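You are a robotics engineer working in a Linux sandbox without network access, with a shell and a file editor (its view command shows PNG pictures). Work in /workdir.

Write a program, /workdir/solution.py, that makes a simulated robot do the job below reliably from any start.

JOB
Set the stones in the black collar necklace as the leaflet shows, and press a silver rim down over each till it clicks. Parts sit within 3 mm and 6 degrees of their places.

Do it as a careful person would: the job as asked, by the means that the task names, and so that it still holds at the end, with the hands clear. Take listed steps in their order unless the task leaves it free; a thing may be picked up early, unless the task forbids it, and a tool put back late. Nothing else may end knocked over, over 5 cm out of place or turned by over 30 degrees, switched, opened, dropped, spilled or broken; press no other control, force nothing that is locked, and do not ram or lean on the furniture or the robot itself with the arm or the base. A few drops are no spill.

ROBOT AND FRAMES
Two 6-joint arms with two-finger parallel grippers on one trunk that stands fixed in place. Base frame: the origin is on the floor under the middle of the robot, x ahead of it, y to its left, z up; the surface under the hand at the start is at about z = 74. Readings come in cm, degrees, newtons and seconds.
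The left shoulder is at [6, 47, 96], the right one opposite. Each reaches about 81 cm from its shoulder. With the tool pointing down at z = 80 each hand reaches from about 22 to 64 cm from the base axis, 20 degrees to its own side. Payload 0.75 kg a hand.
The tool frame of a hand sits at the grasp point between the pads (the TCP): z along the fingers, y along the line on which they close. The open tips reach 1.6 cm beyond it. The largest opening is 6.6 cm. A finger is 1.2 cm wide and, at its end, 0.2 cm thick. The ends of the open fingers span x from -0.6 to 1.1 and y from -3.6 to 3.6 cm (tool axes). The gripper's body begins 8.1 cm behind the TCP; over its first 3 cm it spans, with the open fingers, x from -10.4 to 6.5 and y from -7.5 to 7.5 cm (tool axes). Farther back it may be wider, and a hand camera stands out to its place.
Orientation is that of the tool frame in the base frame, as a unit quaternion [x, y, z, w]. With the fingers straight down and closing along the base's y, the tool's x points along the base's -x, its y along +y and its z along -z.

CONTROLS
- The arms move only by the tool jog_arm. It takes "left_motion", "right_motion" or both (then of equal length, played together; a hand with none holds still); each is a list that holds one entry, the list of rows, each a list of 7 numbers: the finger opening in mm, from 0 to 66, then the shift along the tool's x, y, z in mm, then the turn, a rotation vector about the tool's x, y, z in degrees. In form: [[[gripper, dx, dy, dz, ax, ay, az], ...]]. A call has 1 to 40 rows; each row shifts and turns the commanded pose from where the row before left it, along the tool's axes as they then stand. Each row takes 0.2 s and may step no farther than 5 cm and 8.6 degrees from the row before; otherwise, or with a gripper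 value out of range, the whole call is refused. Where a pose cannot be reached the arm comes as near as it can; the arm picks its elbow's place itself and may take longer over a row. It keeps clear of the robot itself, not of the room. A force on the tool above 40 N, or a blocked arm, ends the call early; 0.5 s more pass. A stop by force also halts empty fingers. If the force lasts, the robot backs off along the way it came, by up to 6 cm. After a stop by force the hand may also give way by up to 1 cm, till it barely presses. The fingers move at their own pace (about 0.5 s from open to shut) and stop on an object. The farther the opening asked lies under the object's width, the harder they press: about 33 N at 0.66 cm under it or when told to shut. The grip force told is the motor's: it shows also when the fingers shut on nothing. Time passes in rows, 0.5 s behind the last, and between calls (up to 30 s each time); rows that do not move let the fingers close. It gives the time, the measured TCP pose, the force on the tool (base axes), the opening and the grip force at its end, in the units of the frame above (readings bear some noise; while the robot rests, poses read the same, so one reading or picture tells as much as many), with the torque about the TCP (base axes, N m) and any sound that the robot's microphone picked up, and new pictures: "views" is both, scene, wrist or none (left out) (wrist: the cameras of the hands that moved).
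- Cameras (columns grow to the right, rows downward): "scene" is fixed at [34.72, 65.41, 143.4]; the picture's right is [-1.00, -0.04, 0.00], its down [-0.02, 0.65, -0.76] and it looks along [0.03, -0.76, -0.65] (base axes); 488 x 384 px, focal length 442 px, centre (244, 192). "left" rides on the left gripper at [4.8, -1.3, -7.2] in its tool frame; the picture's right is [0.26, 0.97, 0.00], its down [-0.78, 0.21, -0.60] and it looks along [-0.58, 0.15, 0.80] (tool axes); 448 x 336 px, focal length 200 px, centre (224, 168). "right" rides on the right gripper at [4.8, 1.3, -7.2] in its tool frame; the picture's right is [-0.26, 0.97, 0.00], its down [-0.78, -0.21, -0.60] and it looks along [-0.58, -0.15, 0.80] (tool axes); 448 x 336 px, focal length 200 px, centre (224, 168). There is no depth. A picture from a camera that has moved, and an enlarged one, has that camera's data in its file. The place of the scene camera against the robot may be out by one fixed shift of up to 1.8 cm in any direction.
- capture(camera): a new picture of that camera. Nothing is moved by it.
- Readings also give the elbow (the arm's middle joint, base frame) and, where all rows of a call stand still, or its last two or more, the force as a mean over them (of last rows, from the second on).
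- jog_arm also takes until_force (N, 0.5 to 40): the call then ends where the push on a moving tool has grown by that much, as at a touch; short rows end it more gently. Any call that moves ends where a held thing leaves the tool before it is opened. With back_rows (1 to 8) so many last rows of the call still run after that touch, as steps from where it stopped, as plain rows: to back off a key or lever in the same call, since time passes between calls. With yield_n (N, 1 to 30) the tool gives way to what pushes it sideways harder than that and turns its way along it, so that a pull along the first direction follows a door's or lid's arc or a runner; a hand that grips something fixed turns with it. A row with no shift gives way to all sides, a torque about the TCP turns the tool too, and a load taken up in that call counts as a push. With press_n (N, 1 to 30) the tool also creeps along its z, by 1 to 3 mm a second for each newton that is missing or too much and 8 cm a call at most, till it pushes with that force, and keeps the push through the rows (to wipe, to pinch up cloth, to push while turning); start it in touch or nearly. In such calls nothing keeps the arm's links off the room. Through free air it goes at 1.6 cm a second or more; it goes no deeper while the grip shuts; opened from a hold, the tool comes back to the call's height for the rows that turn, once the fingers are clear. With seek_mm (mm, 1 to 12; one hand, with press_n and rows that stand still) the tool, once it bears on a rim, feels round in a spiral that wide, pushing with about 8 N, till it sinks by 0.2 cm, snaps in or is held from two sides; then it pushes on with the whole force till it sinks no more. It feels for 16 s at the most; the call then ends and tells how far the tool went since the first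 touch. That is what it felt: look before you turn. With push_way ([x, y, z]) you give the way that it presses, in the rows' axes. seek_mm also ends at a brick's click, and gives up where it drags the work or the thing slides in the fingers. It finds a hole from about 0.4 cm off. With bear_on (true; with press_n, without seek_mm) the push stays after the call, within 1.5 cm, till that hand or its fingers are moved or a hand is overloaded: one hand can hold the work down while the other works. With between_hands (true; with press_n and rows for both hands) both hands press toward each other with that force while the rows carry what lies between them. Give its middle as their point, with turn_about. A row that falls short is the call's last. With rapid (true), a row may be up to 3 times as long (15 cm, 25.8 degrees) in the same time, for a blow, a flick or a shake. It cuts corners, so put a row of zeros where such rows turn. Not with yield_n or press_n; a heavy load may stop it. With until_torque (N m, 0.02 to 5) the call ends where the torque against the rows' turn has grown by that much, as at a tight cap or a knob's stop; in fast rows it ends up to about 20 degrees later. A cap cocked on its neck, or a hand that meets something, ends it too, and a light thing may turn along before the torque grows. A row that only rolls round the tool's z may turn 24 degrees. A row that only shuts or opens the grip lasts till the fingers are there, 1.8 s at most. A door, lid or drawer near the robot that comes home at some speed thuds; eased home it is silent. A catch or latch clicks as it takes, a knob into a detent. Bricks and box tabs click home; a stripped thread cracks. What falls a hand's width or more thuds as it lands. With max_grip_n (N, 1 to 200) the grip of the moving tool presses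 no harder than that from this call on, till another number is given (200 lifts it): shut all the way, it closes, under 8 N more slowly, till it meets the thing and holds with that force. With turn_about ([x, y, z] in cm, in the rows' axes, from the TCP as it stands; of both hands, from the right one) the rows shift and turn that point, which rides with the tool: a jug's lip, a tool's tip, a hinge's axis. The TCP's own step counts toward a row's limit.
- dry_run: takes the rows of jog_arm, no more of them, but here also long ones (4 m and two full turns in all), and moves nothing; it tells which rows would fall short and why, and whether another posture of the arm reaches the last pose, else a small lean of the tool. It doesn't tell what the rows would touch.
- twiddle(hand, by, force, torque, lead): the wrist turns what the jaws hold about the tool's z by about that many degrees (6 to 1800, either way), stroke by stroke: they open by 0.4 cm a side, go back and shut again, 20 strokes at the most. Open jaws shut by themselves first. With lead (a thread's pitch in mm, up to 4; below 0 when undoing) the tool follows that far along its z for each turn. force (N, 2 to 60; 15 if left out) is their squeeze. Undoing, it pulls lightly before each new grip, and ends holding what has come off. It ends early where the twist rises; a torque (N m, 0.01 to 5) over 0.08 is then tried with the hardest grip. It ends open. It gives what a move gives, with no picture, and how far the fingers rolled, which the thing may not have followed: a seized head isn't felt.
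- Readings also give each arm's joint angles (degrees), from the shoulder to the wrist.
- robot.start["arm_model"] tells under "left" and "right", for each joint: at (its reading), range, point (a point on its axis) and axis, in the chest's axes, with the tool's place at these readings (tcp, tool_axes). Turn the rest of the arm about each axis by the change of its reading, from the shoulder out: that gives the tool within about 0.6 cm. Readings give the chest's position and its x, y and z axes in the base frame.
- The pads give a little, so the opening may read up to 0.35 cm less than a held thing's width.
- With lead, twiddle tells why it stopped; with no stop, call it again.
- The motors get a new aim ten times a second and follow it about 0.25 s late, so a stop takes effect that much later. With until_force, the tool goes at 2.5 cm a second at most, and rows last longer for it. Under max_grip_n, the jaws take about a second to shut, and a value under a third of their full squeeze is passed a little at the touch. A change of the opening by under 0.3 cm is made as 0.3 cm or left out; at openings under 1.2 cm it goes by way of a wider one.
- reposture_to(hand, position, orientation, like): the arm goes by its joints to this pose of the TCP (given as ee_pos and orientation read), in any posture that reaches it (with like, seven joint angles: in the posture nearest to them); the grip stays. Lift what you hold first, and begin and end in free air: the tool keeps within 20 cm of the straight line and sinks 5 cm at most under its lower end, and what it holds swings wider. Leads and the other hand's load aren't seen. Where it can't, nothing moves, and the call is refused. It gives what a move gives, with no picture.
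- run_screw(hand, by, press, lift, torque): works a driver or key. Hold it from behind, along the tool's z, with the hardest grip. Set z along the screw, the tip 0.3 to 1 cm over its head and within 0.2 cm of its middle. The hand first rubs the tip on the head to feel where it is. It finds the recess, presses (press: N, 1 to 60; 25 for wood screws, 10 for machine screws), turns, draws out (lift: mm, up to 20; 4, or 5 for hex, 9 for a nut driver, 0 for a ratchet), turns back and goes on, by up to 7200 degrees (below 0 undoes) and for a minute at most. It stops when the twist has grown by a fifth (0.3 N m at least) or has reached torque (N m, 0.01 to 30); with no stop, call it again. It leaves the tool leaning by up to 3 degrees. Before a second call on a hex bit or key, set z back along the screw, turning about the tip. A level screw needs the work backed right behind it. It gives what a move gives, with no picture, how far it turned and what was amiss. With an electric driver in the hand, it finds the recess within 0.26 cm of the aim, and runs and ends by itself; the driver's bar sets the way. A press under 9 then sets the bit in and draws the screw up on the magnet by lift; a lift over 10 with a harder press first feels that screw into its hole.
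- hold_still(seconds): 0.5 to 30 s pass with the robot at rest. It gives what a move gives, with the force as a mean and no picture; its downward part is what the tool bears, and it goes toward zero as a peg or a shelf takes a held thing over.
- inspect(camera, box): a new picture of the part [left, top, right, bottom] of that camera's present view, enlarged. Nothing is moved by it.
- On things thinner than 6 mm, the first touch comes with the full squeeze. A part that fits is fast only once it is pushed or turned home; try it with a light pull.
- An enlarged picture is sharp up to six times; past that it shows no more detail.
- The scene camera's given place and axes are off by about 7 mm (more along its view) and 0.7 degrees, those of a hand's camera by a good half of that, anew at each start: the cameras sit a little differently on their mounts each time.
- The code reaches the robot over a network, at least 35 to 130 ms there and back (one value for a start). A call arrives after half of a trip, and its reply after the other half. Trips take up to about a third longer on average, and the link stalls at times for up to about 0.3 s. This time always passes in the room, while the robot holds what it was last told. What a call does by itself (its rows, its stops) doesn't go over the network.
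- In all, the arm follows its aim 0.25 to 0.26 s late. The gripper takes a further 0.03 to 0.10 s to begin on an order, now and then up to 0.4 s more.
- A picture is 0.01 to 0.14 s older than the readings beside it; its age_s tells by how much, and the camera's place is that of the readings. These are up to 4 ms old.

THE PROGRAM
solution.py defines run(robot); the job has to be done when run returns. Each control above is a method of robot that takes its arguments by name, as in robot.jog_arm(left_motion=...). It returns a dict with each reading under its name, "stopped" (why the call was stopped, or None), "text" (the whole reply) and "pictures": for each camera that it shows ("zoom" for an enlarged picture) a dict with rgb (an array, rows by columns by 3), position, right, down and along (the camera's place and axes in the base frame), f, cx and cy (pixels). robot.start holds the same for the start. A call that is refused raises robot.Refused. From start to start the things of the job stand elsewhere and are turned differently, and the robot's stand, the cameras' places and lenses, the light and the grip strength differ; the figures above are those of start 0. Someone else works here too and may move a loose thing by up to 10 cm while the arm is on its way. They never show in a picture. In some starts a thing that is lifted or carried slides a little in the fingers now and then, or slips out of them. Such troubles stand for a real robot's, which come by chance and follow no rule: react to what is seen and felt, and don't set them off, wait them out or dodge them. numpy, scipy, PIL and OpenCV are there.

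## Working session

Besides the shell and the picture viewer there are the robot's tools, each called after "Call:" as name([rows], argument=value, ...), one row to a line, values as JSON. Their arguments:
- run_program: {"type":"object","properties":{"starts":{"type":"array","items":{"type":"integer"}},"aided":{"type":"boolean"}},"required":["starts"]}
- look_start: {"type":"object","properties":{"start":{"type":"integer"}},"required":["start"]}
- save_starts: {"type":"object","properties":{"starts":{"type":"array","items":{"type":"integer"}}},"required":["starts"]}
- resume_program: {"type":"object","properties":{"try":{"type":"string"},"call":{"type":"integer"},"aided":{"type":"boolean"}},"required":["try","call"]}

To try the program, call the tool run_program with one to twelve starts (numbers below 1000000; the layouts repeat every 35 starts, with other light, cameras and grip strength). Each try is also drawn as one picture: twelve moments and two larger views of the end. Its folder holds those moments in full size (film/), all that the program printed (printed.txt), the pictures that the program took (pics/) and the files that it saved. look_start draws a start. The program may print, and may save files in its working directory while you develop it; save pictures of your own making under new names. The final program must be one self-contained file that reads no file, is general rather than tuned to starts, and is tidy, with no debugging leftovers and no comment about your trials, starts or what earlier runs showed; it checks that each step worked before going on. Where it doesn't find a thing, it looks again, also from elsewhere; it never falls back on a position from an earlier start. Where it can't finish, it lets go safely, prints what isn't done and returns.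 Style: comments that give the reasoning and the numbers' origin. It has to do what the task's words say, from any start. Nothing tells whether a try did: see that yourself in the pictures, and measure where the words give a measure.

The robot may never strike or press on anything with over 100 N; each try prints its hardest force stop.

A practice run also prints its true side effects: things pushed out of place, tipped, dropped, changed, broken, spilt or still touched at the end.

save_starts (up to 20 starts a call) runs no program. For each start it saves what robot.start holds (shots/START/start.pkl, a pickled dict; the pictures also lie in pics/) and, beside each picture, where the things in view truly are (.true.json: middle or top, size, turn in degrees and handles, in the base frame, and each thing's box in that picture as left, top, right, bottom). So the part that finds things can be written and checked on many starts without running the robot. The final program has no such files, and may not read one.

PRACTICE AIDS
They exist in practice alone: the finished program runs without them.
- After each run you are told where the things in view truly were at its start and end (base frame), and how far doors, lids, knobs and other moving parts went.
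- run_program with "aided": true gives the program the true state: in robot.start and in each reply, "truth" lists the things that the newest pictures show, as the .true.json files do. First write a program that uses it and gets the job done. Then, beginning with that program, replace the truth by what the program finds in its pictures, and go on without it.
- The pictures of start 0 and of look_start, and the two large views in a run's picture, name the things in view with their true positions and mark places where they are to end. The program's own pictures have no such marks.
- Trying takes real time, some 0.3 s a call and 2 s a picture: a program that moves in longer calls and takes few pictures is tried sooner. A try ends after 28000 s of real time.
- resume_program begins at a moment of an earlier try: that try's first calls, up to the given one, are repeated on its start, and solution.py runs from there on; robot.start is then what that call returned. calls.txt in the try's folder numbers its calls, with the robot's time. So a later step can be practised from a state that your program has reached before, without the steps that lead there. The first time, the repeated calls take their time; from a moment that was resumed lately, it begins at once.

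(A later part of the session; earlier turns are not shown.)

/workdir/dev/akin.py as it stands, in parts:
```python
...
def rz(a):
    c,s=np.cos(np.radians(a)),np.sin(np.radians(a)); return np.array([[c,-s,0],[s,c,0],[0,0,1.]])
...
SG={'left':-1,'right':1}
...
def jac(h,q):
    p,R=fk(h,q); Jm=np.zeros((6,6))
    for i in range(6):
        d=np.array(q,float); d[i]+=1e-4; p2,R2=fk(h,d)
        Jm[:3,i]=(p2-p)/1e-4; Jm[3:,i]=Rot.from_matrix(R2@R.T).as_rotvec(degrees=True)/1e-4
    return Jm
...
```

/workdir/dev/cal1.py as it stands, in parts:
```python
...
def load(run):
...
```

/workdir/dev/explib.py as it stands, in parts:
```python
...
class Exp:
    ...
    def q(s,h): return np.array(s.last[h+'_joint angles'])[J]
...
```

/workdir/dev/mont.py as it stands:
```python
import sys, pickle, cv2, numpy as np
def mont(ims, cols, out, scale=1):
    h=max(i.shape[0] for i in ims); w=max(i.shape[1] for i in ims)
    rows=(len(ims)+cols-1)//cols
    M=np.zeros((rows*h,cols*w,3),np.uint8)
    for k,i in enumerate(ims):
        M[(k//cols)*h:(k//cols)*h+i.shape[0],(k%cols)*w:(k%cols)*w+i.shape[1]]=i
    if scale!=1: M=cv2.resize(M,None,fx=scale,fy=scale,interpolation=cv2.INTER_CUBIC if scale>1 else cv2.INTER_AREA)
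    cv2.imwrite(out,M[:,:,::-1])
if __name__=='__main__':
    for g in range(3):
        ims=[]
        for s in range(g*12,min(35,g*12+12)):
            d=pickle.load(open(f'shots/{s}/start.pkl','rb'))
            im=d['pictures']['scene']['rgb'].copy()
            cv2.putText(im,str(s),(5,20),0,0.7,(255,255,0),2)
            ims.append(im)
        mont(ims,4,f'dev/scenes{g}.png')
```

View /workdir/dev/m.png

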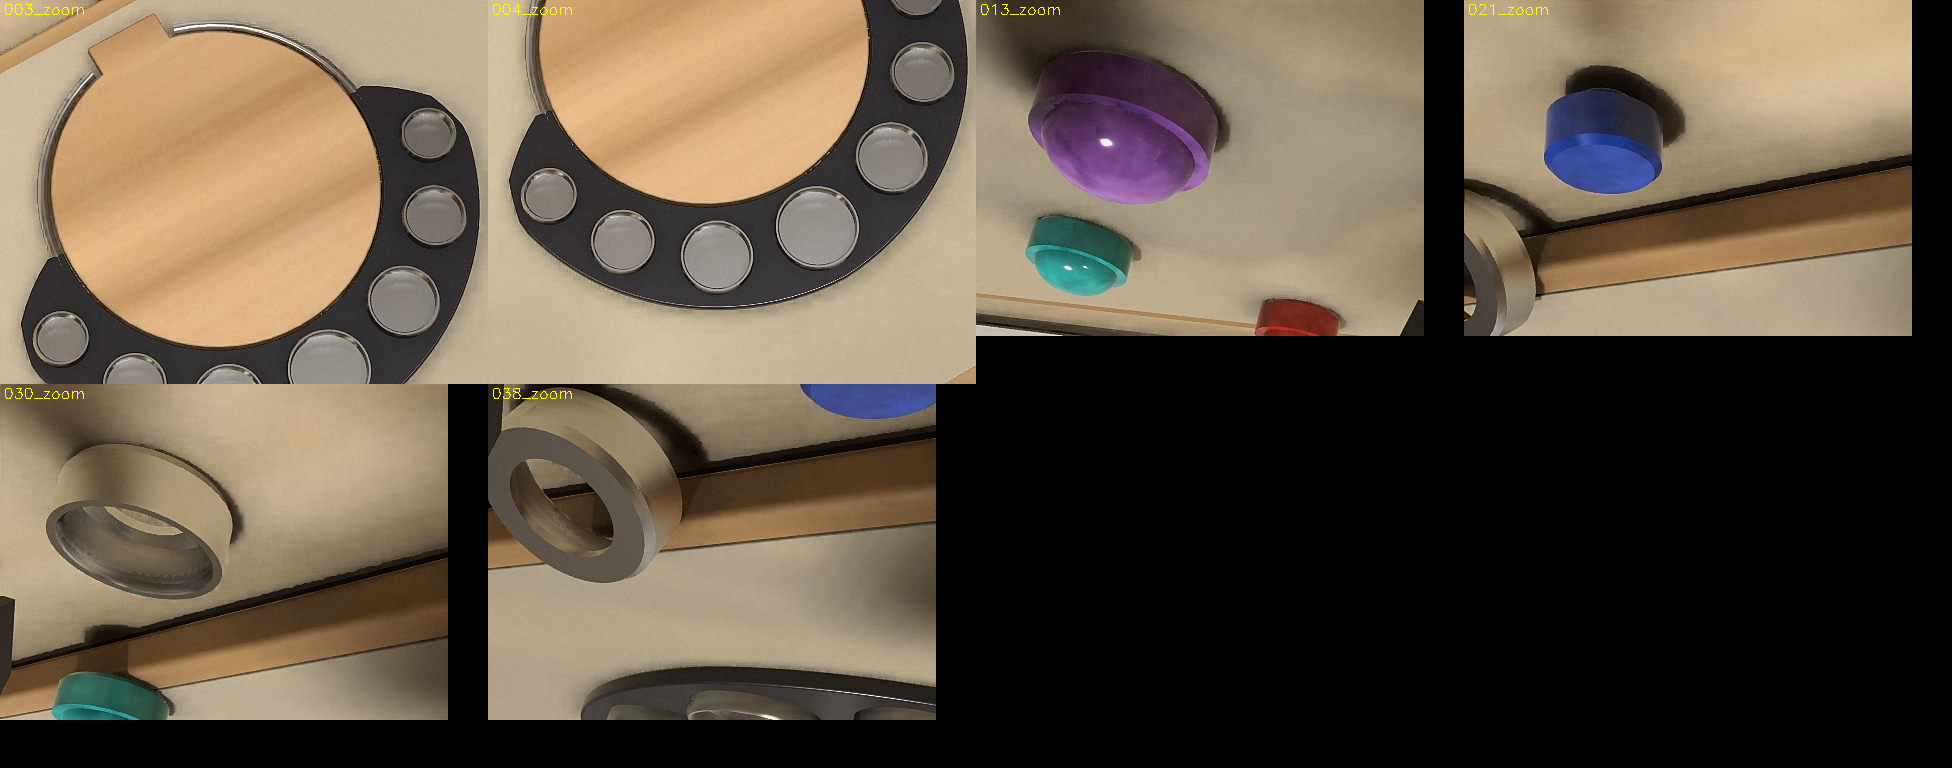

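```bash
cd /workdir; cut -c1-220 runs/009_start12/out.txt | tail -22;  python3 -c "
import pickle
L=pickle.load(open('runs/009_start12/log.pkl','rb'))" 2>&1 | tail -1
```

```text
         t=14.3 err [ -6.1   3.  -26.3] q [ 31.5  32.1  99.2  15.8   9.9 -17.9] dq [-0.1   2.48  0.27  2.27  0.13 -2.02] F [3.7, -3.6, -7.7] w 6.59 
         t=16.5 err [ -2.    4.1 -17.8] q [ 48.8  21.5 117.1  23.6   2.  -24.5] dq [-0.2   1.99 -0.13 -4.28  0.56  4.11] F [6.2, -8.3, -7.3] w 6.59 
settle   t=17.9 err [-19.2  -3.4  15.6] q [  49.1   25.1  117.   106.4    5.5 -107.6] dq [  0.1   -3.74  -0.36 -69.74  -4.51  69.34] F [-1.7, -0.1, 3.6] w 6.59 ["left hand out of reach, approached as far as the arm canro
settle   t=19.4 err [-23.2 -25.5  32. ] q [  48.3   27.4  117.6  160.1    2.3 -160.6] dq [  -0.62   -5.62   -0.27  289.1   -11.32 -289.02] F [0.0, -2.4, 2.4] w 6.59 ['left hand out of reach, approached as far as the arm 
settle   t=20.4 err [-28.8 -43.1  41.6] q [  47.9   27.9  117.6  167.9    1.8 -168. ] dq [  -1.57   -7.44   -0.35  282.76  -18.04 -282.08] F [0.2, -1.1, 2.9] w 6.59 ['left hand out of reach, approached as far as the arm 
settle   t=21.2 err [-33.8 -60.   48.7] q [  47.8   27.9  117.6  168.5    1.8 -168.7] dq [  -2.52   -9.38   -0.39  277.42  -24.61 -276.2 ] F [1.2, -2.3, 2.3] w 6.59 ['left hand out of reach, approached as far as the arm 
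         t=22.1 err [ -7.3  26.7 -74.4] q [  48.    27.9  117.7  168.8   -1.7 -168.9] dq [  -1.      8.39    0.47  140.92   -3.14 -140.29] F [0.5, 0.4, -1.7] w 6.59 ['left hand out of reach, approached as far as the arm 
         t=23.8 err [ -0.1  33.5 -85.6] q [  55.5   40.5   94.5  173.4  -12.2 -175.9] dq [  -1.35    7.77    1.37  172.93  -24.34 -175.33] F [-15.3, 8.7, 1.7] w 6.59 
settle   t=24.8 err [ -1.1  32.1 -36. ] q [  55.6   41.5   94.   173.2   -9.6 -174.9] dq [  -1.25    1.69    0.76  171.4   -12.75 -172.99] F [1.3, -1.2, 0.5] w 6.59 stopped in row 2 (left hand): the force on the tool pas
settle   t=25.9 err [ -1.1  37.8 -45.1] q [  56.3   41.5   93.8  169.    -6.7 -169.2] dq [  -1.54    1.86    0.94  340.24   -8.68 -341.6 ] F [-1.4, 5.6, -0.5] w 6.59 
settle   t=26.9 err [ -0.5  35.9 -43.3] q [  56.9   41.5   93.6  172.6   -8.1 -172.5] dq [  -1.39    1.98    0.97  153.1    -8.88 -154.09] F [-3.5, 9.1, -1.3] w 6.59 
settle   t=28.0 err [ -0.6  36.5 -47.1] q [  56.9   41.5   93.4  151.3   -6.1 -151.3] dq [  -1.36    2.13    0.82  304.65   -9.23 -305.56] F [-1.0, 5.9, -0.3] w 6.59 
         t=29.6 err [ -3.7  31.2 -52.9] q [  56.2   36.7   92.5  173.7  -20.2 -174.6] dq [  -0.65    3.97   -0.63  173.23  -32.34 -174.03] F [-3.3, 2.0, -7.8] w 6.59 
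         t=30.8 err [ -1.6  25.3 -36.7] q [  50.9   29.1  103.5  168.6  -16.4 -168.8] dq [  -0.82    3.15   -2.17  178.81  -22.9  -180.23] F [8.7, -10.9, -5.2] w 6.59 
settle   t=32.0 err [ -1.1  30.1 -16.4] q [  50.7   33.6  106.1  144.6   -6.2 -144.7] dq [  -1.02   -0.42    0.32  306.85   -9.97 -308.26] F [-0.7, -3.3, 1.9] w 6.59 
settle   t=33.0 err [  4.1  33.9 -12.5] q [  51.    34.9  106.5  172.7   -7.2 -175.2] dq [ -1.57  -0.67   0.74  76.47  -9.19 -81.43] F [-3.3, -7.3, 3.9] w 6.59 
settle   t=34.1 err [ 3.7 34.9 -8.9] q [  51.1   34.8  106.4  169.6   -7.2 -167.1] dq [ -2.05  -1.31   1.04  17.83  -7.91 -20.87] F [-0.8, 5.2, 11.8] w 6.59 
settle   t=35.1 err [ 2.5 36.4 -7.5] q [  51.7   34.9  106.3  157.9   -7.4 -155. ] dq [  -1.93   -1.84    1.3   307.49   -9.33 -309.14] F [-7.6, 13.4, 17.1] w 6.59 
         t=36.8 err [ -5.9  29.7 -40.6] q [  51.1   28.8  105.   167.1  -15.6 -167.3] dq [  -0.62    2.85   -0.67  177.31  -22.1  -178.73] F [-3.1, 2.1, -8.6] w 6.59 
         t=40.1 err [-3.9 20.5 14.5] q [  22.8   -0.4  139.4  131.4   -9.8 -133. ] dq [   0.43   -4.35   -3.36  300.99  -18.62 -304.47] F [9.6, -6.6, -4.0] w 6.59 
settle   t=41.5 err [-6.1 26.2 25.3] q [ 21.6   9.8 142.7  32.6 -12.  -33.2] dq [  -0.77   -8.64   -0.31  208.88  -37.27 -211.6 ] F [3.7, -0.8, 3.7] w 6.59 
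settle   t=42.7 err [-6.6 31.2 19.6] q [ 21.2  17.3 145.2 -19.6 -21.   21.7] dq [  -1.79   -9.27    1.69 -180.18  -56.87  178.05] F [1.3, -3.2, 4.8] w 6.59 
FileNotFoundError: [Errno 2] No such file or directory: 'runs/009_start12/log.pkl'
```

View /workdir/runs/009_start12/film.png

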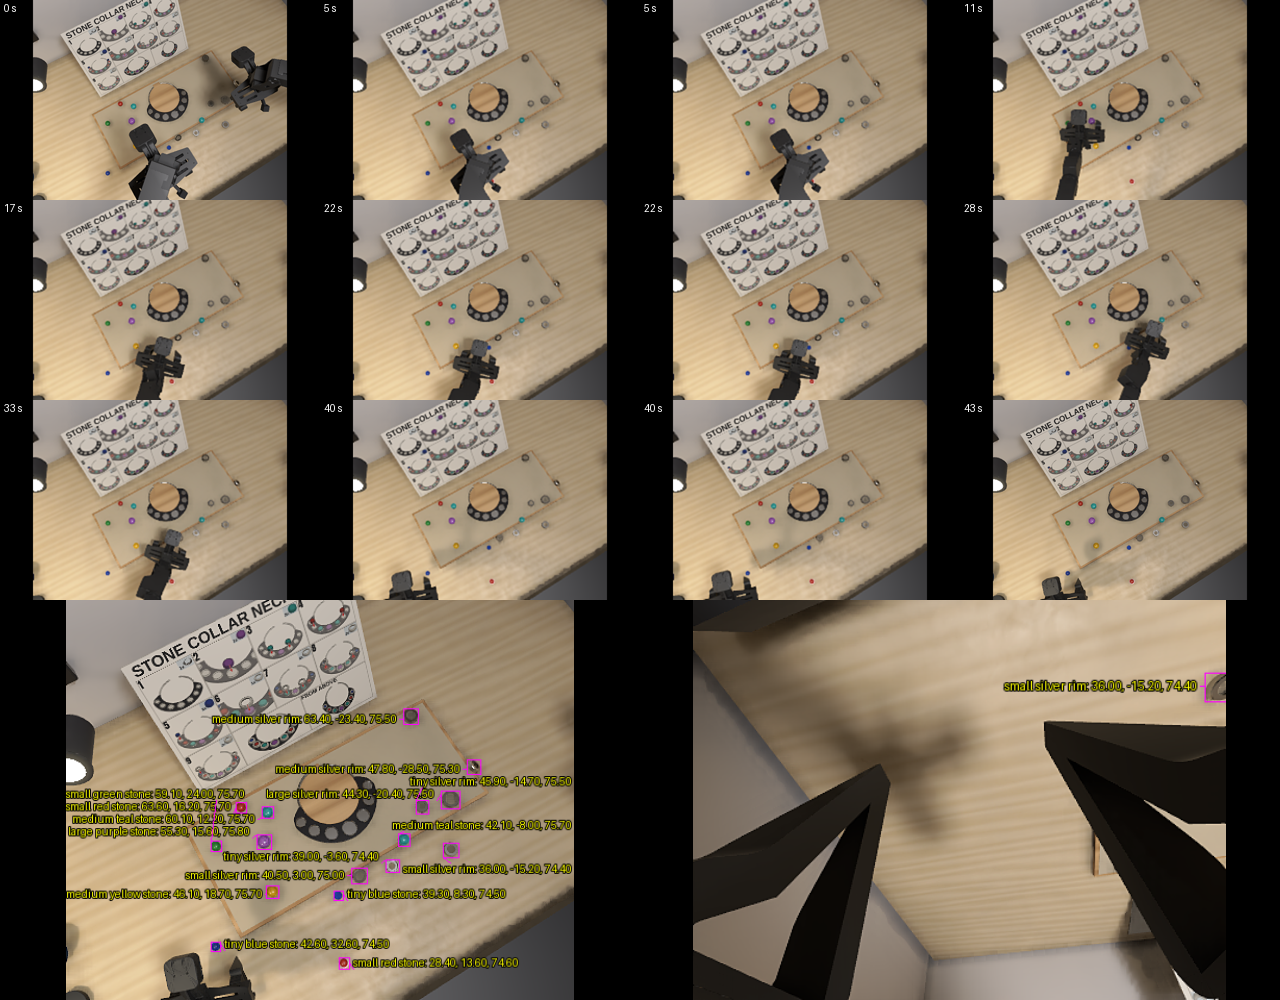

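```bash
cd /workdir; cat > dev/geo.py <<'E'
import numpy as np,cv2,json,sys
from scipy.optimize import least_squares
from scipy.spatial.transform import Rotation as Rot
np.set_printoptions(suppress=True,precision=3,linewidth=250)
def loadpic(f):
    p=json.load(open(f.replace('.png','.json'))); p['rgb']=cv2.imread(f)[:,:,::-1].copy(); 
    p['R']=Rot.from_matrix(np.array([p['right'],p['down'],p['along']]).T).as_matrix(); p['t']=np.array(p['position']); return p
def proj(p,X):
    v=(X-p['t'])@p['R']; return v[...,:2]/v[...,2:]*p['f']+[p['cx']-.5,p['cy']-.5]
def rect(p,z,x0,x1,y0,y1,s):
    xs=np.arange(x0,x1,1/s); ys=np.arange(y0,y1,1/s); X=np.stack([*np.meshgrid(xs,ys,indexing='ij'),np.full((len(xs),len(ys)),z)],-1)
    U=proj(p,X).astype(np.float32); return cv2.remap(p['rgb'],U[...,0],U[...,1],cv2.INTER_CUBIC)
E
python3 -c "
import sys; sys.path.insert(0,'dev'); from geo import *
from mont import mont
ims=[cv2.imread('runs/009_start12/pics/'+n+'_zoom.png')[:,:,::-1] for n in ('013','021','030','038')]
c=[ims[0][30:230,40:280],ims[1][40:240,30:270],ims[2][35:235,20:260],ims[3][0:200,0:240]]
c=[cv2.resize(np.ascontiguousarray(i[::-1,::-1]),None,fx=2.6,fy=2.6,interpolation=cv2.INTER_CUBIC) for i in c]
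i=cv2.imread('runs/005_start12/pics/012_zoom.png')[:,:,::-1]
c.append(cv2.resize(np.ascontiguousarray(i[100:300,40:280][::-1,::-1]),None,fx=2.6,fy=2.6,interpolation=cv2.INTER_CUBIC))
i=cv2.imread('runs/009_start12/pics/004_zoom.png')[:,:,::-1]
c.append(cv2.resize(np.ascontiguousarray(i[150:310,180:390]),None,fx=2.9,fy=2.9,interpolation=cv2.INTER_CUBIC))
mont(c,3,'dev/m.png')"
```

```text
(no output)
```

View /workdir/dev/m.png

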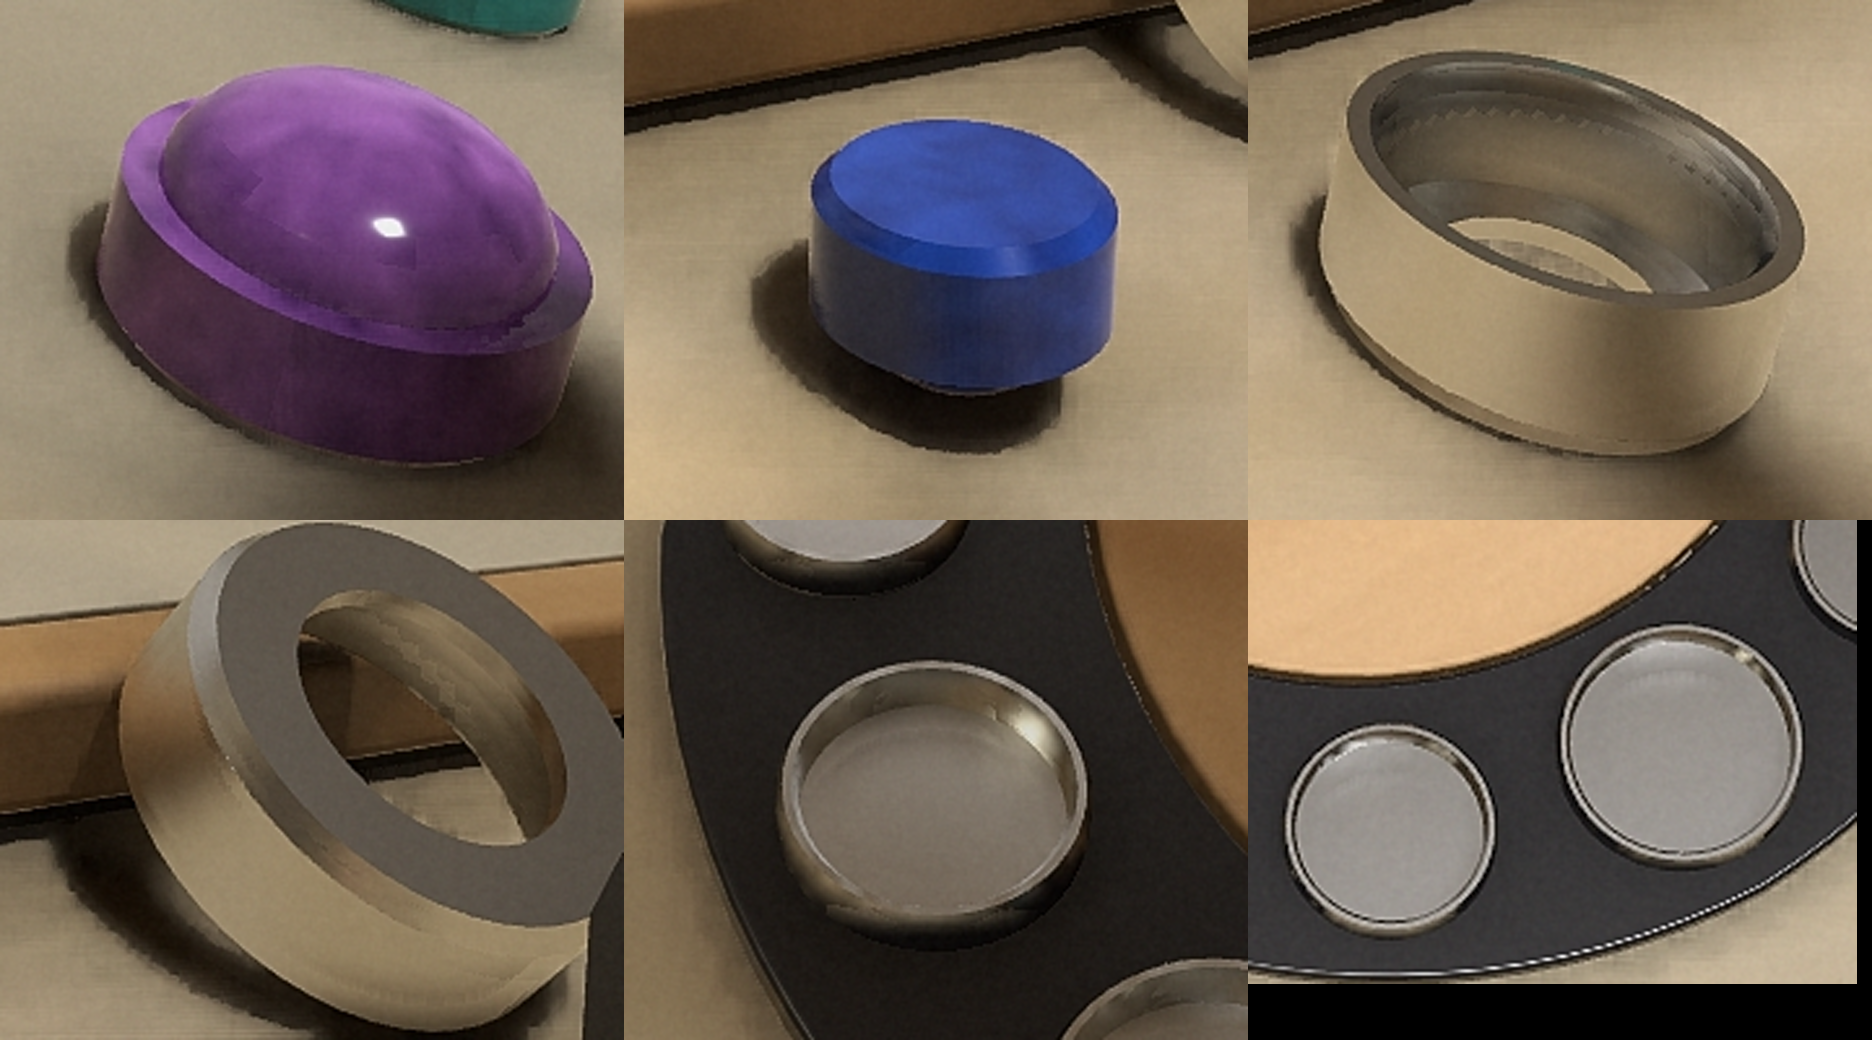

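```bash
cd /workdir; cat >> dev/geo.py <<'E'
def lab(p,sig=0.8):
    im=np.log(p['rgb'].astype(np.float32)+12); return cv2.GaussianBlur(im,(0,0),sig)
def samp(im,U):
    s=U.shape[:-1]; U=U.reshape(-1,1,2).astype(np.float32) if U.ndim!=3 else U.astype(np.float32)
    return cv2.remap(im,U[...,0],U[...,1],cv2.INTER_CUBIC,borderMode=cv2.BORDER_REPLICATE).reshape(*s,-1)
def edges(im,U,N,rad,thr=0.01):
    o=np.arange(-rad-.5,rad+.51,.5); T=N[:,::-1]*[1,-1]
    S=sum(samp(im,U[:,None]+o[None,:,None]*N[:,None]+k*T[:,None]) for k in (-1,0,1))/3
    G=np.linalg.norm(S[:,2:]-S[:,:-2],axis=2); o=o[1:-1]
    pk=(G[:,1:-1]>=G[:,2:])&(G[:,1:-1]>=G[:,:-2])
    sc=np.where(pk,np.minimum(G[:,1:-1],.25)**.5*np.exp(-(o[1:-1]/rad)**2),0); k=sc.argmax(1)+1; i=np.arange(len(U))
    a,b,c=G[i,k-1],G[i,k],G[i,k+1]; d=o[k]+.5*np.clip(.5*(a-c)/(a-2*b+c-1e-9),-1,1)
    H,W=im.shape[:2]
    ok=(sc.max(1)>0)&(b>thr)&(U[:,0]>2)&(U[:,1]>2)&(U[:,0]<W-3)&(U[:,1]<H-3)
    return d,ok,b
def circ(c,r,z,n=60,a0=0,a1=360):
    a=np.radians(np.linspace(a0,a1,n,endpoint=False)); return np.stack([c[0]+r*np.cos(a),c[1]+r*np.sin(a),z+0*a],1),np.stack([-np.sin(a),np.cos(a),0*a],1)
def fit(pics,model,x0,rads,prior=None,fs=.5):
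    """model(x)->list per picture of (U,T2d-point)"""
    x=np.array(x0,float); ims=[lab(p) for p in pics]
    for rad in rads:
        tg=[]
        for im,(U,U2) in zip(ims,model(x)):
            T=U2-U; T/=np.linalg.norm(T,axis=1)[:,None]+1e-12; N=T[:,::-1]*[1,-1]; d,ok,b=edges(im,np.nan_to_num(U,nan=-50),np.nan_to_num(N),rad); tg.append((U+d[:,None]*N,N,ok&np.isfinite(U[:,0])))
        def res(x):
            r=[np.nan_to_num(((U-E)*N).sum(1))[ok] for (U,_),(E,N,ok) in zip(model(x),tg)]
            return np.concatenate(r+([prior(x)] if prior else []))
        f=least_squares(res,x,loss='cauchy',f_scale=max(fs,rad/4),x_scale='jac',max_nfev=15); x=f.x
    return x,f
def draw(p,U,s=3,crop=None):
    im=cv2.resize(p['rgb'],None,fx=s,fy=s,interpolation=cv2.INTER_CUBIC)
    for u in U:
        if np.isfinite(u).all() and abs(u).max()<5000: cv2.circle(im,(int((u[0]+.5)*s*16-8),int((u[1]+.5)*s*16-8)),16,(0,255,0),-1,cv2.LINE_AA,4)
    if crop: im=im[int(crop[1]*s):int(crop[3]*s),int(crop[0]*s):int(crop[2]*s)]
    return im
E
cat > dev/g1.py <<'E'
import sys; sys.path.insert(0,'dev'); from geo import *
from mont import mont
D='runs/009_start12/pics/'
def partfit(name,pts,circles,x0,h,R0=np.eye(3),crop=None,off=(0,0)):
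    """hand-clicked points (in the 2.6x flipped crop) on each circle"""
    p=loadpic(D+name+'_zoom.png')
    P=[np.array([(off[0]+240-(u+.5)/2.6-.5,off[1]+200-(v+.5)/2.6-.5) for u,v in L]) for L in pts]
    def cur(x):
        R=Rot.from_rotvec([x[3],x[4],0],degrees=True).as_matrix()@R0
        return [proj(p,circ((0,0),r,z,720)[0]@R.T+x[:3]) for r,z in circles(x[5:])]
    def res(x): return np.concatenate([np.linalg.norm(C[None]-Q[:,None],axis=2).min(1) for C,Q in zip(cur(x),P)])
    m=np.vstack(P).mean(0); ray=p['R']@np.r_[(m-[p['cx'],p['cy']])/p['f'],1]; c=p['t']+ray*(h-p['t'][2])/ray[2]
    f=least_squares(res,np.r_[c,0,0,x0],x_scale=[.1,.1,.1,1,1]+[.05]*len(x0),diff_step=None)
    print(name,f.x[:5],f.x[5:],np.abs(f.fun).max())
    return draw(p,np.vstack([c[::12] for c in cur(f.x)]),2.6,(off[0],off[1],off[0]+240,off[1]+200))[::-1,::-1]
ims=[]
ims.append(partfit('013',[[(122,160),(150,113),(185,98),(150,232),(230,292),(330,333),(470,354),(560,335),(593,283),(575,225)],[(162,175),(190,225),(280,287),(380,319),(470,328),(540,305),(558,265)],[(100,275),(160,358),(290,428),(440,461),(520,446),(553,410)]],lambda x:[(1.3,0),(x[0],0),(1.3,-x[1])],[1.1,.7],75.8,off=(40,30)))
ims.append(partfit('021',[[(187,195),(240,253),(320,272),(400,276),(470,255),(494,215),(200,160)],[(208,180),(250,222),(340,246),(420,236),(465,200),(440,155),(380,128),(310,120),(240,133)],[(186,305),(240,358),(340,386),(420,380),(486,330)]],lambda x:[(.8,0),(x[0],x[1]),(.8,-x[2])],[.7,.1,.7],74.8,off=(30,40)))
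ims.append(partfit('030',[[(99,110),(130,65),(215,51),(340,70),(480,140),(556,230),(520,293),(420,308),(290,278),(160,205)],[(121,112),(150,74),(220,64),(340,83),(465,145),(531,225),(500,278),(410,293),(290,264),(175,198)],[(74,240),(110,315),(220,395),(370,442),(470,428),(518,385)]],lambda x:[(1.2,0),(x[0],0),(1.2,-x[1])],[1.05,.8],74.8,off=(20,35)))
ims.append(partfit('038',[[(218,130),(245,35),(320,3),(430,35),(560,140),(590,393),(530,406),(400,365),(280,260)],[(297,135),(330,80),(380,69),(470,110),(545,200),(567,270),(535,320),(480,324),(380,270),(320,195)],[(188,130),(225,40),(215,225),(300,325),(400,393),(500,424),(570,415)],[(120,200),(150,300),(230,410),(340,485),(450,511),(530,490)]],lambda x:[(x[0],0),(x[1],0),(1.35,-x[2]),(1.35,-x[3])],[1.25,.8,.1,.9],75.5,R0=Rot.from_rotvec([0,-30,0],degrees=True).as_matrix(),off=(0,0)))
mont(ims,4,'dev/m.png',.75)
E
python3 dev/g1.py
```

```text
013 [52.351 16.461 77.13  10.139 12.658] [0.893 0.867] 23.66687998655641
021 [38.672  7.467 74.61  -3.393 10.884] [0.673 0.106 0.592] 1.2208041081564442
030 [38.188 -4.3   74.685  4.163 -2.235] [1.076 0.717] 1.9007800221864433
038 [39.494  2.09  74.982  0.949  3.729] [1.284 0.811 0.137 0.867] 3.948285924538605
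```

View /workdir/dev/m.png

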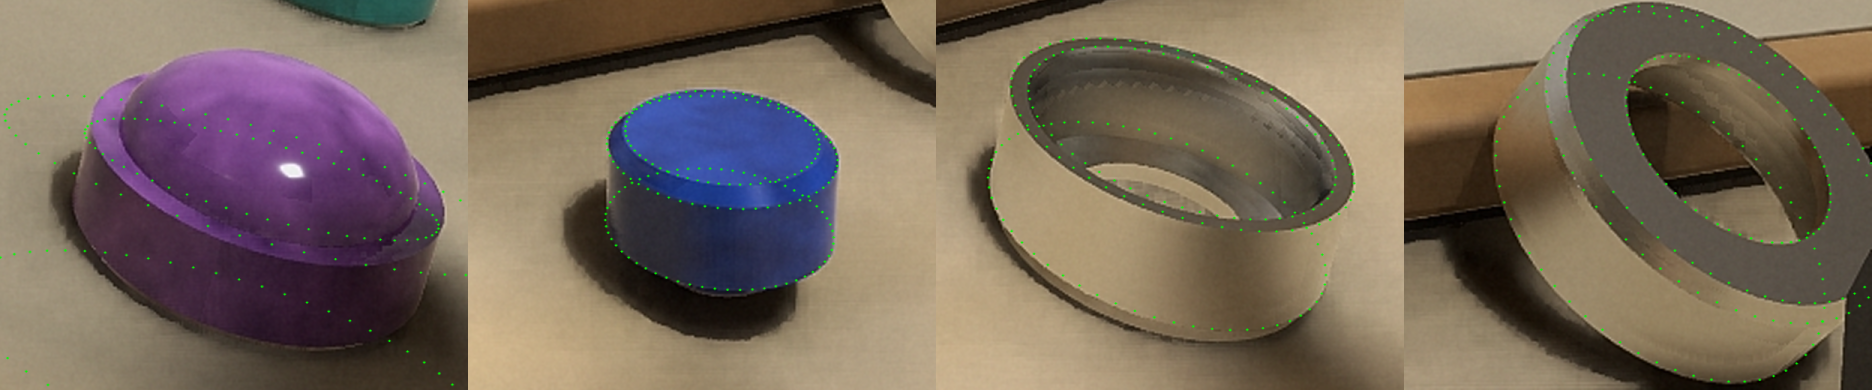

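```bash
cd /workdir; cat > dev/g2.py <<'E'
import sys; sys.path.insert(0,'dev'); from geo import *
from mont import mont
p=loadpic('runs/004_start12/pics/006_zoom.png')
im=rect(p,75.6,44,66,-11,11,40)
for k in range(0,23):
    cv2.line(im,(0,k*40),(8,k*40),(255,255,0),1); cv2.line(im,(k*40,0),(k*40,8),(255,255,0),1); cv2.putText(im,str(44+k),(10,k*40+4),0,.35,(255,255,0)); cv2.putText(im,str(k-11),(k*40-6,20),0,.35,(255,255,0))
cv2.imwrite('dev/m.png',im[:,:,::-1])
E
python3 dev/g2.py
```

```text
(no output)
```

View /workdir/dev/m.png

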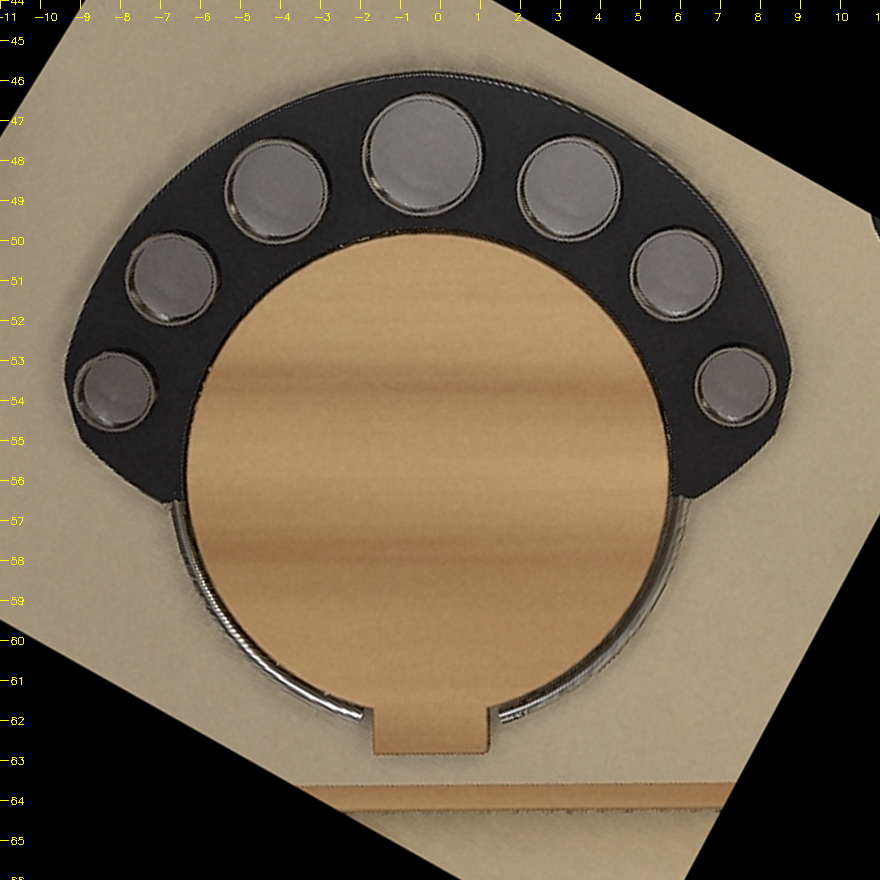

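```bash
cd /workdir; cat > dev/cal2.py <<'E'
import pickle,sys
sys.path.insert(0,'/workdir/dev'); from akin import *; from geo import *
from mont import mont
HUE={'purple':(132,155),'teal':(80,97),'red':(172,185),'blue':(105,125),'yellow':(17,26),'green':(55,75)}
def blobs(rgb):
    h=cv2.cvtColor(rgb,cv2.COLOR_RGB2HSV).astype(int); out=[]
    for c,(a,b) in HUE.items():
        m=(((h[...,0]-a)%180<=b-a)&(h[...,1]>(190 if c=='yellow' else 150 if c=='red' else 90))&(h[...,2]>30)).astype(np.uint8)
        n,L,st,ce=cv2.connectedComponentsWithStats(m)
        for i in range(1,n):
            x,y,w,hh,A=st[i]
            if A>25 and x>0 and y>0 and x+w<448 and y+hh<336: out.append((c,np.array([x+w/2-.5,y+hh/2-.5]),A))
    return out
def getpic(l):
    p=dict(l['r']['pictures'].get(l['cam']) or l['r']['pictures']['zoom']); p['R']=Rot.from_matrix(np.array([p['right'],p['down'],p['along']]).T).as_matrix(); p['t']=np.array(p['position']); return p
ANG=np.array([-75,-51.7,-27,0,27,51.7,75]); RC=np.array([1,1.15,1.3,1.5,1.3,1.15,1])
def line(a,b,n):
    a=np.array(a,float);b=np.array(b,float); t=np.linspace(.02,.98,n)[:,None]; return a+(b-a)*t,np.tile((b-a)/np.linalg.norm(b-a),(n,1))
def boardmodel(bc):
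    x,y=bc; w=.6; C=[(x-12+w,y-28+w,75.1),(x+12-w,y-28+w,75.1),(x+12-w,y+28-w,75.1),(x-12+w,y+28-w,75.1)]
    E=[line(C[i],C[(i+1)%4],[30,60][i%2]) for i in range(4)]+[circ((x+3.5,y),6,75.6,50,90,270)]
    return np.vstack([e[0] for e in E]),np.vstack([e[1] for e in E])
def moved(p,tp,x):
    E=Rot.from_rotvec(x[:3],degrees=True).as_matrix(); q=dict(p); q['R']=E@p['R']; q['t']=tp+E@(p['t']-tp)+x[3:6]; return q
if __name__=='__main__':
  out=[];ims=[]
  for s in (12,25,7):
    L=pickle.load(open(f'runs/008_start{s}/log.pkl','rb')); bc={12:(53.5,0),25:(53.5,-5),7:(53.5,0)}[s]
    X,T=boardmodel(bc)
    for l in L:
        if 'cam' not in l: continue
        h=l['cam']; p=getpic(l); tp=np.array(l['state'][h+'_ee_pos']); q=np.array(l['state'][h+'_joint angles'])[J]
        S=[(t['name'].split()[1],np.array(t['centre'])) for t in l['r']['truth'] if t['name'].endswith('stone')]
        M=[]
        for c,u,A in blobs(p['rgb']):
            C=[(np.linalg.norm(proj(p,x)-u),x) for n,x in S if n==c and (x-p['t'])@p['R'][:,2]>0]
            if C:
                d,x=min(C,key=lambda a:a[0])
                if d<35: M.append((x,u))
        if len(M)<1: continue
        XS=np.array([m[0] for m in M]);US=np.array([m[1] for m in M])
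        pri=lambda x:np.r_[(proj(moved(p,tp,x),XS)-US).ravel()*1.5,x[:3]/5,x[3:]/1.]
        x=least_squares(pri,np.zeros(6),loss='soft_l1').x
        vis=((X-p['t'])@p['R'][:,2]>3); Xv,Tv=X[vis],T[vis]
        U=proj(moved(p,tp,x),Xv); dark=cv2.dilate((p['rgb'].max(2)<45).astype(np.uint8),np.ones((5,5)))
        k=np.array([0<u[0]<447 and 0<u[1]<335 and (not dark[int(u[1]),int(u[0])] or z>75.5) for u,z in zip(U,Xv[:,2])]); Xv,Tv=Xv[k],Tv[k]
        if len(Xv)<40: continue
        x,f=fit([p],lambda x:[(proj(moved(p,tp,x),Xv),proj(moved(p,tp,x),Xv+.01*Tv))],x,[6,4,3,2,1.5],pri)
        good=(np.abs(f.fun)<.5).mean(); sd=np.sqrt(np.diag(np.linalg.inv(f.jac.T@f.jac)))*.4
        B=rz(SG[h]*q[0]); TR=Rot.from_quat(l['state'][h+'_orientation']).as_matrix()
        if len(M)>=3 and good>.55:
            out.append(dict(s=s,h=h,q=q,x=x,tp=tp,TR=TR,sd=sd,H=f.jac.T@f.jac,p={k:v for k,v in p.items() if k!='rgb'}))
            if s!=7: print(s,h[0],len(M),q.round(0),'rot',(B.T@x[:3]).round(1),'shift',(B.T@x[3:]).round(1),'tool',(TR.T@x[:3]).round(1),'%.2f'%good)
  pickle.dump(out,open('dev/cal2.pkl','wb'))
E
python3 dev/cal2.py | sed 's/\. / /g; s/  */ /g'
```

```text
12 l 5 [ 35 38 67 7 69 -44.] rot [-3.5 0.1 1.8] shift [-0.7 0.5 0.6] tool [ 2.4 -2.3 -2.2] 0.86
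12 l 6 [26 44 62 33 80 76.] rot [-3.4 -0.1 1.5] shift [-0.2 -0 1.5] tool [ 1.2 3.4 -1 ] 0.84
12 l 6 [19 21 96 27 58 99.] rot [-3.2 -0.1 2.3] shift [ 0 -0.3 1.3] tool [-0.2 3.1 -2.4] 0.88
12 l 5 [33 32 71 24 80 82.] rot [-3.5 -0.2 1.4] shift [-0.4 -0.3 1.3] tool [ 0.9 3.5 -1.1] 0.89
12 l 5 [ 26 26 94 16 51 -55.] rot [-3.4 -0 2.6] shift [-0.5 0.7 0.5] tool [ 1.6 -2.5 -3.1] 0.90
12 l 5 [ 39 47 45 22 79 113.] rot [-3.4 0.1 0.7] shift [-0.3 -0.3 1.3] tool [-1.1 3.1 -1.2] 0.90
12 l 3 [ 55 43 56 -4 67 -166.] rot [-2.9 0.8 1.5] shift [-0 -0.1 0.5] tool [-2.2 -1.4 -2.1] 0.88
12 l 5 [ 50 46 44 -22 93 -84.] rot [-3.4 0.5 1.4] shift [-0.5 0.2 0.4] tool [ 1.3 -3.3 -0.9] 0.84
12 l 6 [ 50 24 96 -13 53 55.] rot [-2.8 0.1 2.7] shift [-1.1 -0.5 0.3] tool [ 1.1 2.3 -3 ] 0.75
12 l 7 [ 50 34 64 -11 102 -32.] rot [-3.6 0.2 1.6] shift [-0.9 0.1 0.6] tool [ 3.5 -1.7 -0.3] 0.88
12 l 7 [ 36 41 51 -3 90 -75.] rot [-3.7 0.3 1.1] shift [-0.5 0.5 0.6] tool [ 1.3 -3.5 -1 ] 0.89
12 l 4 [ 40 54 39 21 75 120.] rot [-3.4 0 0.9] shift [-0.3 -0.2 1.3] tool [-1.4 2.9 -1.5] 0.89
12 l 4 [41 33 86 -6 35 11.] rot [-3.2 0.2 2.5] shift [-1.1 0.6 0.2] tool [ 1.8 0.6 -3.6] 0.89
12 l 4 [ 25 33 81 29 57 -75.] rot [-2.5 1.1 2.3] shift [0.1 0.5 1 ] tool [ 0.9 -1.7 -3 ] 0.62
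12 l 3 [ 53 41 61 -15 83 102.] rot [-3.2 0.2 1.8] shift [-0.7 -0.8 0.2] tool [-1.2 3.1 -1.4] 0.93
12 l 5 [ 54 42 55 -26 86 -85.] rot [-3.3 0.4 1.8] shift [-0.6 0.2 0.3] tool [ 1.3 -3.3 -1.4] 0.84
12 l 5 [ 32 35 76 11 62 -51.] rot [-3.5 0.1 2.2] shift [-0.6 0.6 0.6] tool [ 2 -2.5 -2.6] 0.87
12 l 4 [ 50 53 44 -17 76 70.] rot [-3.2 0.1 1.6] shift [-1 -0.5 0.1] tool [ 0.6 3.1 -1.8] 0.87
12 l 6 [ 17 11 114 26 40 -59.] rot [-3.4 -0.2 2.7] shift [-0.5 0.8 0.5] tool [ 1.1 -2.4 -3.4] 0.84
12 l 7 [60 43 46 -5 90 61.] rot [-2.9 0.2 0.9] shift [-1 -0.8 0.3] tool [ 1.2 2.7 -0.9] 0.92
12 l 4 [ 61 18 112 -31 54 105.] rot [-2.3 1.1 4.3] shift [-0.7 -0.8 -0 ] tool [-2.6 2.5 -3.4] 0.86
12 l 5 [ 36 30 80 21 65 105.] rot [-3.4 -0.1 1.8] shift [-0.2 -0.3 1.1] tool [-0.5 3.2 -2.1] 0.89
12 l 7 [40 25 88 -2 65 37.] rot [-3.1 -0.2 2.2] shift [-1.1 -0.3 0.4] tool [ 2.6 1.7 -2.4] 0.75
12 l 5 [ 25 -10 132 17 35 -35.] rot [-3.2 -0.3 2.7] shift [-0.8 0.5 0.2] tool [ 1.5 -1.5 -3.6] 0.85
12 l 3 [ 38 42 58 9 77 -69.] rot [-3.7 0.3 1.5] shift [-0.5 0.6 0.7] tool [ 1.5 -3.3 -1.7] 0.84
12 l 7 [ 52 40 65 -4 89 -20.] rot [-3.4 0.3 1.9] shift [-0.9 -0 0.6] tool [ 3.6 -0.9 -1.1] 0.84
12 l 4 [ 43 29 75 2 64 -10.] rot [-3.4 0.1 1.8] shift [-1 0.1 0.5] tool [ 2.9 -0.5 -2.5] 0.92
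12 r 3 [ 55 47 48 -13 95 -60.] rot [-0.4 1.5 -1.9] shift [ 0.2 -0.3 -0.2] tool [-1.5 1 1.6] 0.76
12 r 3 [43 18 95 1 62 -4.] rot [-0.6 1.6 -1.3] shift [ 0.3 -0.3 0.1] tool [0.6 1.7 1.2] 0.72
12 r 4 [ 24 18 100 25 52 -72.] rot [ 0 2.6 -0.3] shift [0.4 0.1 0.3] tool [-1.9 1.4 1.2] 0.80
12 r 4 [ 41 33 82 14 44 -31.] rot [-0 1.7 -1.3] shift [ 0.3 0 -0 ] tool [-0 1.6 1.5] 0.78
12 r 3 [41 43 63 0 79 4.] rot [-0.3 1.1 -1.4] shift [ 0.1 -0.6 0.1] tool [0.3 1.1 1.4] 0.91
12 r 3 [ 45 22 87 -17 73 -91.] rot [ 0.9 3.6 -1.8] shift [ 0.9 -0.6 0.6] tool [-3.9 -1.4 0.7] 0.76
12 r 3 [ 36 54 44 6 74 -30.] rot [ 0.9 1.8 -1.5] shift [ 0.3 -0.4 -0.2] tool [-1.3 1.1 1.8] 0.79
12 r 5 [55 45 58 0 80 10.] rot [-1 1.8 -1.9] shift [ 0.2 -0.4 0.2] tool [1.2 1.6 2 ] 0.82
12 r 4 [ 24 32 71 15 78 -84.] rot [-0.8 2.4 -0.7] shift [0.3 0.1 0.2] tool [-2 1.1 1.3] 0.91
12 r 5 [ 37 32 72 6 70 -42.] rot [-0.6 1.8 -1.2] shift [ 0.2 -0.1 0.1] tool [-0.5 1.7 1.3] 0.85
12 r 4 [ 35 23 97 22 48 -59.] rot [ 0.2 2.6 -0.5] shift [0.4 0.1 0.3] tool [-1.7 1.7 1.2] 0.81
25 l 5 [ 35 37 68 7 68 -43.] rot [ 0.4 -0.3 -4.8] shift [-0.2 0.3 0.7] tool [0.3 0.2 4.8] 0.82
25 l 7 [26 45 61 33 81 76.] rot [-0.2 -1.8 -4.7] shift [-0.2 0.4 0.7] tool [-1 -0.1 4.9] 0.89
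25 l 5 [ 19 21 96 27 59 100.] rot [ 0.6 -1 -4.9] shift [-0.4 0.2 0.7] tool [-0.9 -0.4 5 ] 0.86
25 l 6 [33 32 71 24 80 82.] rot [-0.1 -1 -4.9] shift [-0.3 0.3 0.7] tool [-1 -0 4.9] 0.94
25 l 6 [ 25 26 94 16 51 -55.] rot [ 0.6 -1 -4.7] shift [-0.3 0.4 0.6] tool [ 0.2 -0.1 4.9] 0.81
25 l 7 [ 39 47 45 22 79 113.] rot [ 0.7 -1 -4.9] shift [-0.5 0.3 0.6] tool [-0.8 -0.3 4.9] 0.88
25 l 6 [ 50 46 44 -22 94 -84.] rot [-0.3 2 -4.3] shift [-0.2 -0.1 0.7] tool [0.2 0 4.8] 0.83
25 l 8 [ 50 24 96 -13 53 55.] rot [ 1.7 1.2 -4.5] shift [-0.5 0.1 0.3] tool [-1 -0.6 4.8] 0.68
25 l 5 [ 50 34 63 -11 102 -32.] rot [-1.5 1.5 -4.3] shift [0 0 0.9] tool [0.3 0.5 4.8] 0.81
25 l 6 [ 37 40 50 -3 91 -75.] rot [-0.6 0.9 -4.8] shift [0 0.3 0.8] tool [ 0.8 -0.3 4.9] 0.84
25 l 5 [ 40 54 38 21 75 120.] rot [ 0.8 -1 -4.9] shift [-0.5 0.3 0.6] tool [-0.9 -0.2 5 ] 0.91
25 l 5 [41 33 86 -6 35 11.] rot [ 2 1.3 -4 ] shift [-0.3 0.3 0.7] tool [-0.2 1.1 4.5] 0.68
25 l 5 [ 25 33 81 29 57 -75.] rot [ 0.7 -1.8 -4.4] shift [-0.3 0.4 0.6] tool [ 0.3 -0.2 4.8] 0.80
25 l 4 [ 53 40 61 -15 82 101.] rot [-0.1 2.1 -4.4] shift [-0.4 -0.1 0.6] tool [-0.9 -0.3 4.8] 0.88
25 l 6 [ 54 42 55 -26 86 -85.] rot [-0.2 2.3 -4.1] shift [-0.2 -0.2 0.7] tool [ 0.3 -0 4.7] 0.81
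25 l 5 [ 32 35 76 11 62 -50.] rot [ 0.4 -0.5 -4.7] shift [-0.3 0.3 0.7] tool [0.3 0.1 4.7] 0.85
25 l 6 [ 50 53 44 -17 77 70.] rot [ 1.1 2.2 -4.2] shift [-0.4 -0.1 0.6] tool [-1 -0.2 4.7] 0.87
25 l 3 [ 56 50 54 -8 88 -36.] rot [ 1.1 1.1 -4.2] shift [-0.2 -0.3 0.6] tool [-1.2 1.7 4 ] 0.73
25 l 4 [ 18 12 113 26 40 -58.] rot [ 1.4 -1.6 -4.3] shift [-0.5 0.3 0.5] tool [-0.2 -0.2 4.8] 0.91
25 l 4 [60 43 46 -5 89 61.] rot [ 0.9 1.1 -4.8] shift [-0.6 -0.1 0.6] tool [-0.9 -0.3 4.9] 0.92
25 l 5 [ 36 30 79 21 65 105.] rot [ 0.7 -0.8 -4.9] shift [-0.5 0.1 0.6] tool [-0.7 -0.4 4.9] 0.88
25 l 8 [40 25 88 -2 65 36.] rot [ 0.5 0.6 -4.9] shift [-0.5 0.2 0.7] tool [-0.5 0.2 4.9] 0.80
25 l 5 [ 25 -10 133 18 34 -35.] rot [ 2 -1.1 -4.3] shift [-0.6 0.3 0.3] tool [-0.2 -0.2 4.8] 0.88
25 l 5 [ 38 42 58 10 77 -69.] rot [-0 -0.4 -4.8] shift [-0.1 0.3 0.7] tool [ 0.4 -0.1 4.8] 0.81
25 l 5 [ 52 40 65 -4 89 -20.] rot [-0.8 0.5 -4.8] shift [-0.2 0.1 0.6] tool [-0.2 0.2 4.9] 0.82
25 l 7 [ 43 29 75 2 63 -10.] rot [ 1.4 0.1 -4.5] shift [-0.4 0.2 0.6] tool [-0.3 0.3 4.7] 0.78
25 r 3 [ 50 16 93 -17 60 57.] rot [-0.9 -1.5 -1.3] shift [-0.5 1 0.4] tool [-0.1 -1.6 1.4] 0.86
25 r 7 [ 55 47 48 -13 95 -60.] rot [-1.5 -1.3 -1.2] shift [0 0 0.6] tool [1.4 0.6 1.7] 0.92
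25 r 3 [ 48 27 86 -16 67 -95.] rot [-2.2 -0.4 -1.6] shift [0.1 0.4 1.6] tool [-0.4 2.1 1.6] 0.82
25 r 4 [ 41 32 83 14 44 -31.] rot [ 0.4 1 -1.7] shift [-0.3 -0.3 0.7] tool [0 0.8 1.9] 0.84
25 r 4 [ 47 41 62 26 66 110.] rot [-0.3 -0.7 -1.7] shift [-0.2 0.4 0.4] tool [-1.5 0.1 1.2] 0.71
25 r 3 [ 45 22 86 -17 73 -90.] rot [-1.4 -3.4 -0.2] shift [ 0.1 -0.1 -0.4] tool [3 1.7 1.1] 0.79
25 r 4 [ 36 54 43 6 74 -30.] rot [-1.2 -0.2 -2.3] shift [-0.4 -0.1 0.6] tool [1.5 0.3 2 ] 0.92
25 r 5 [56 45 58 0 80 10.] rot [ 0.2 -0.9 0.3] shift [-0.5 -0.7 0.3] tool [-0.3 -0.9 -0.3] 0.66
25 r 4 [ 37 32 72 7 70 -42.] rot [-2.3 -1.3 -3.5] shift [-1.3 0.7 0.7] tool [3.1 0.5 3 ] 0.64
```

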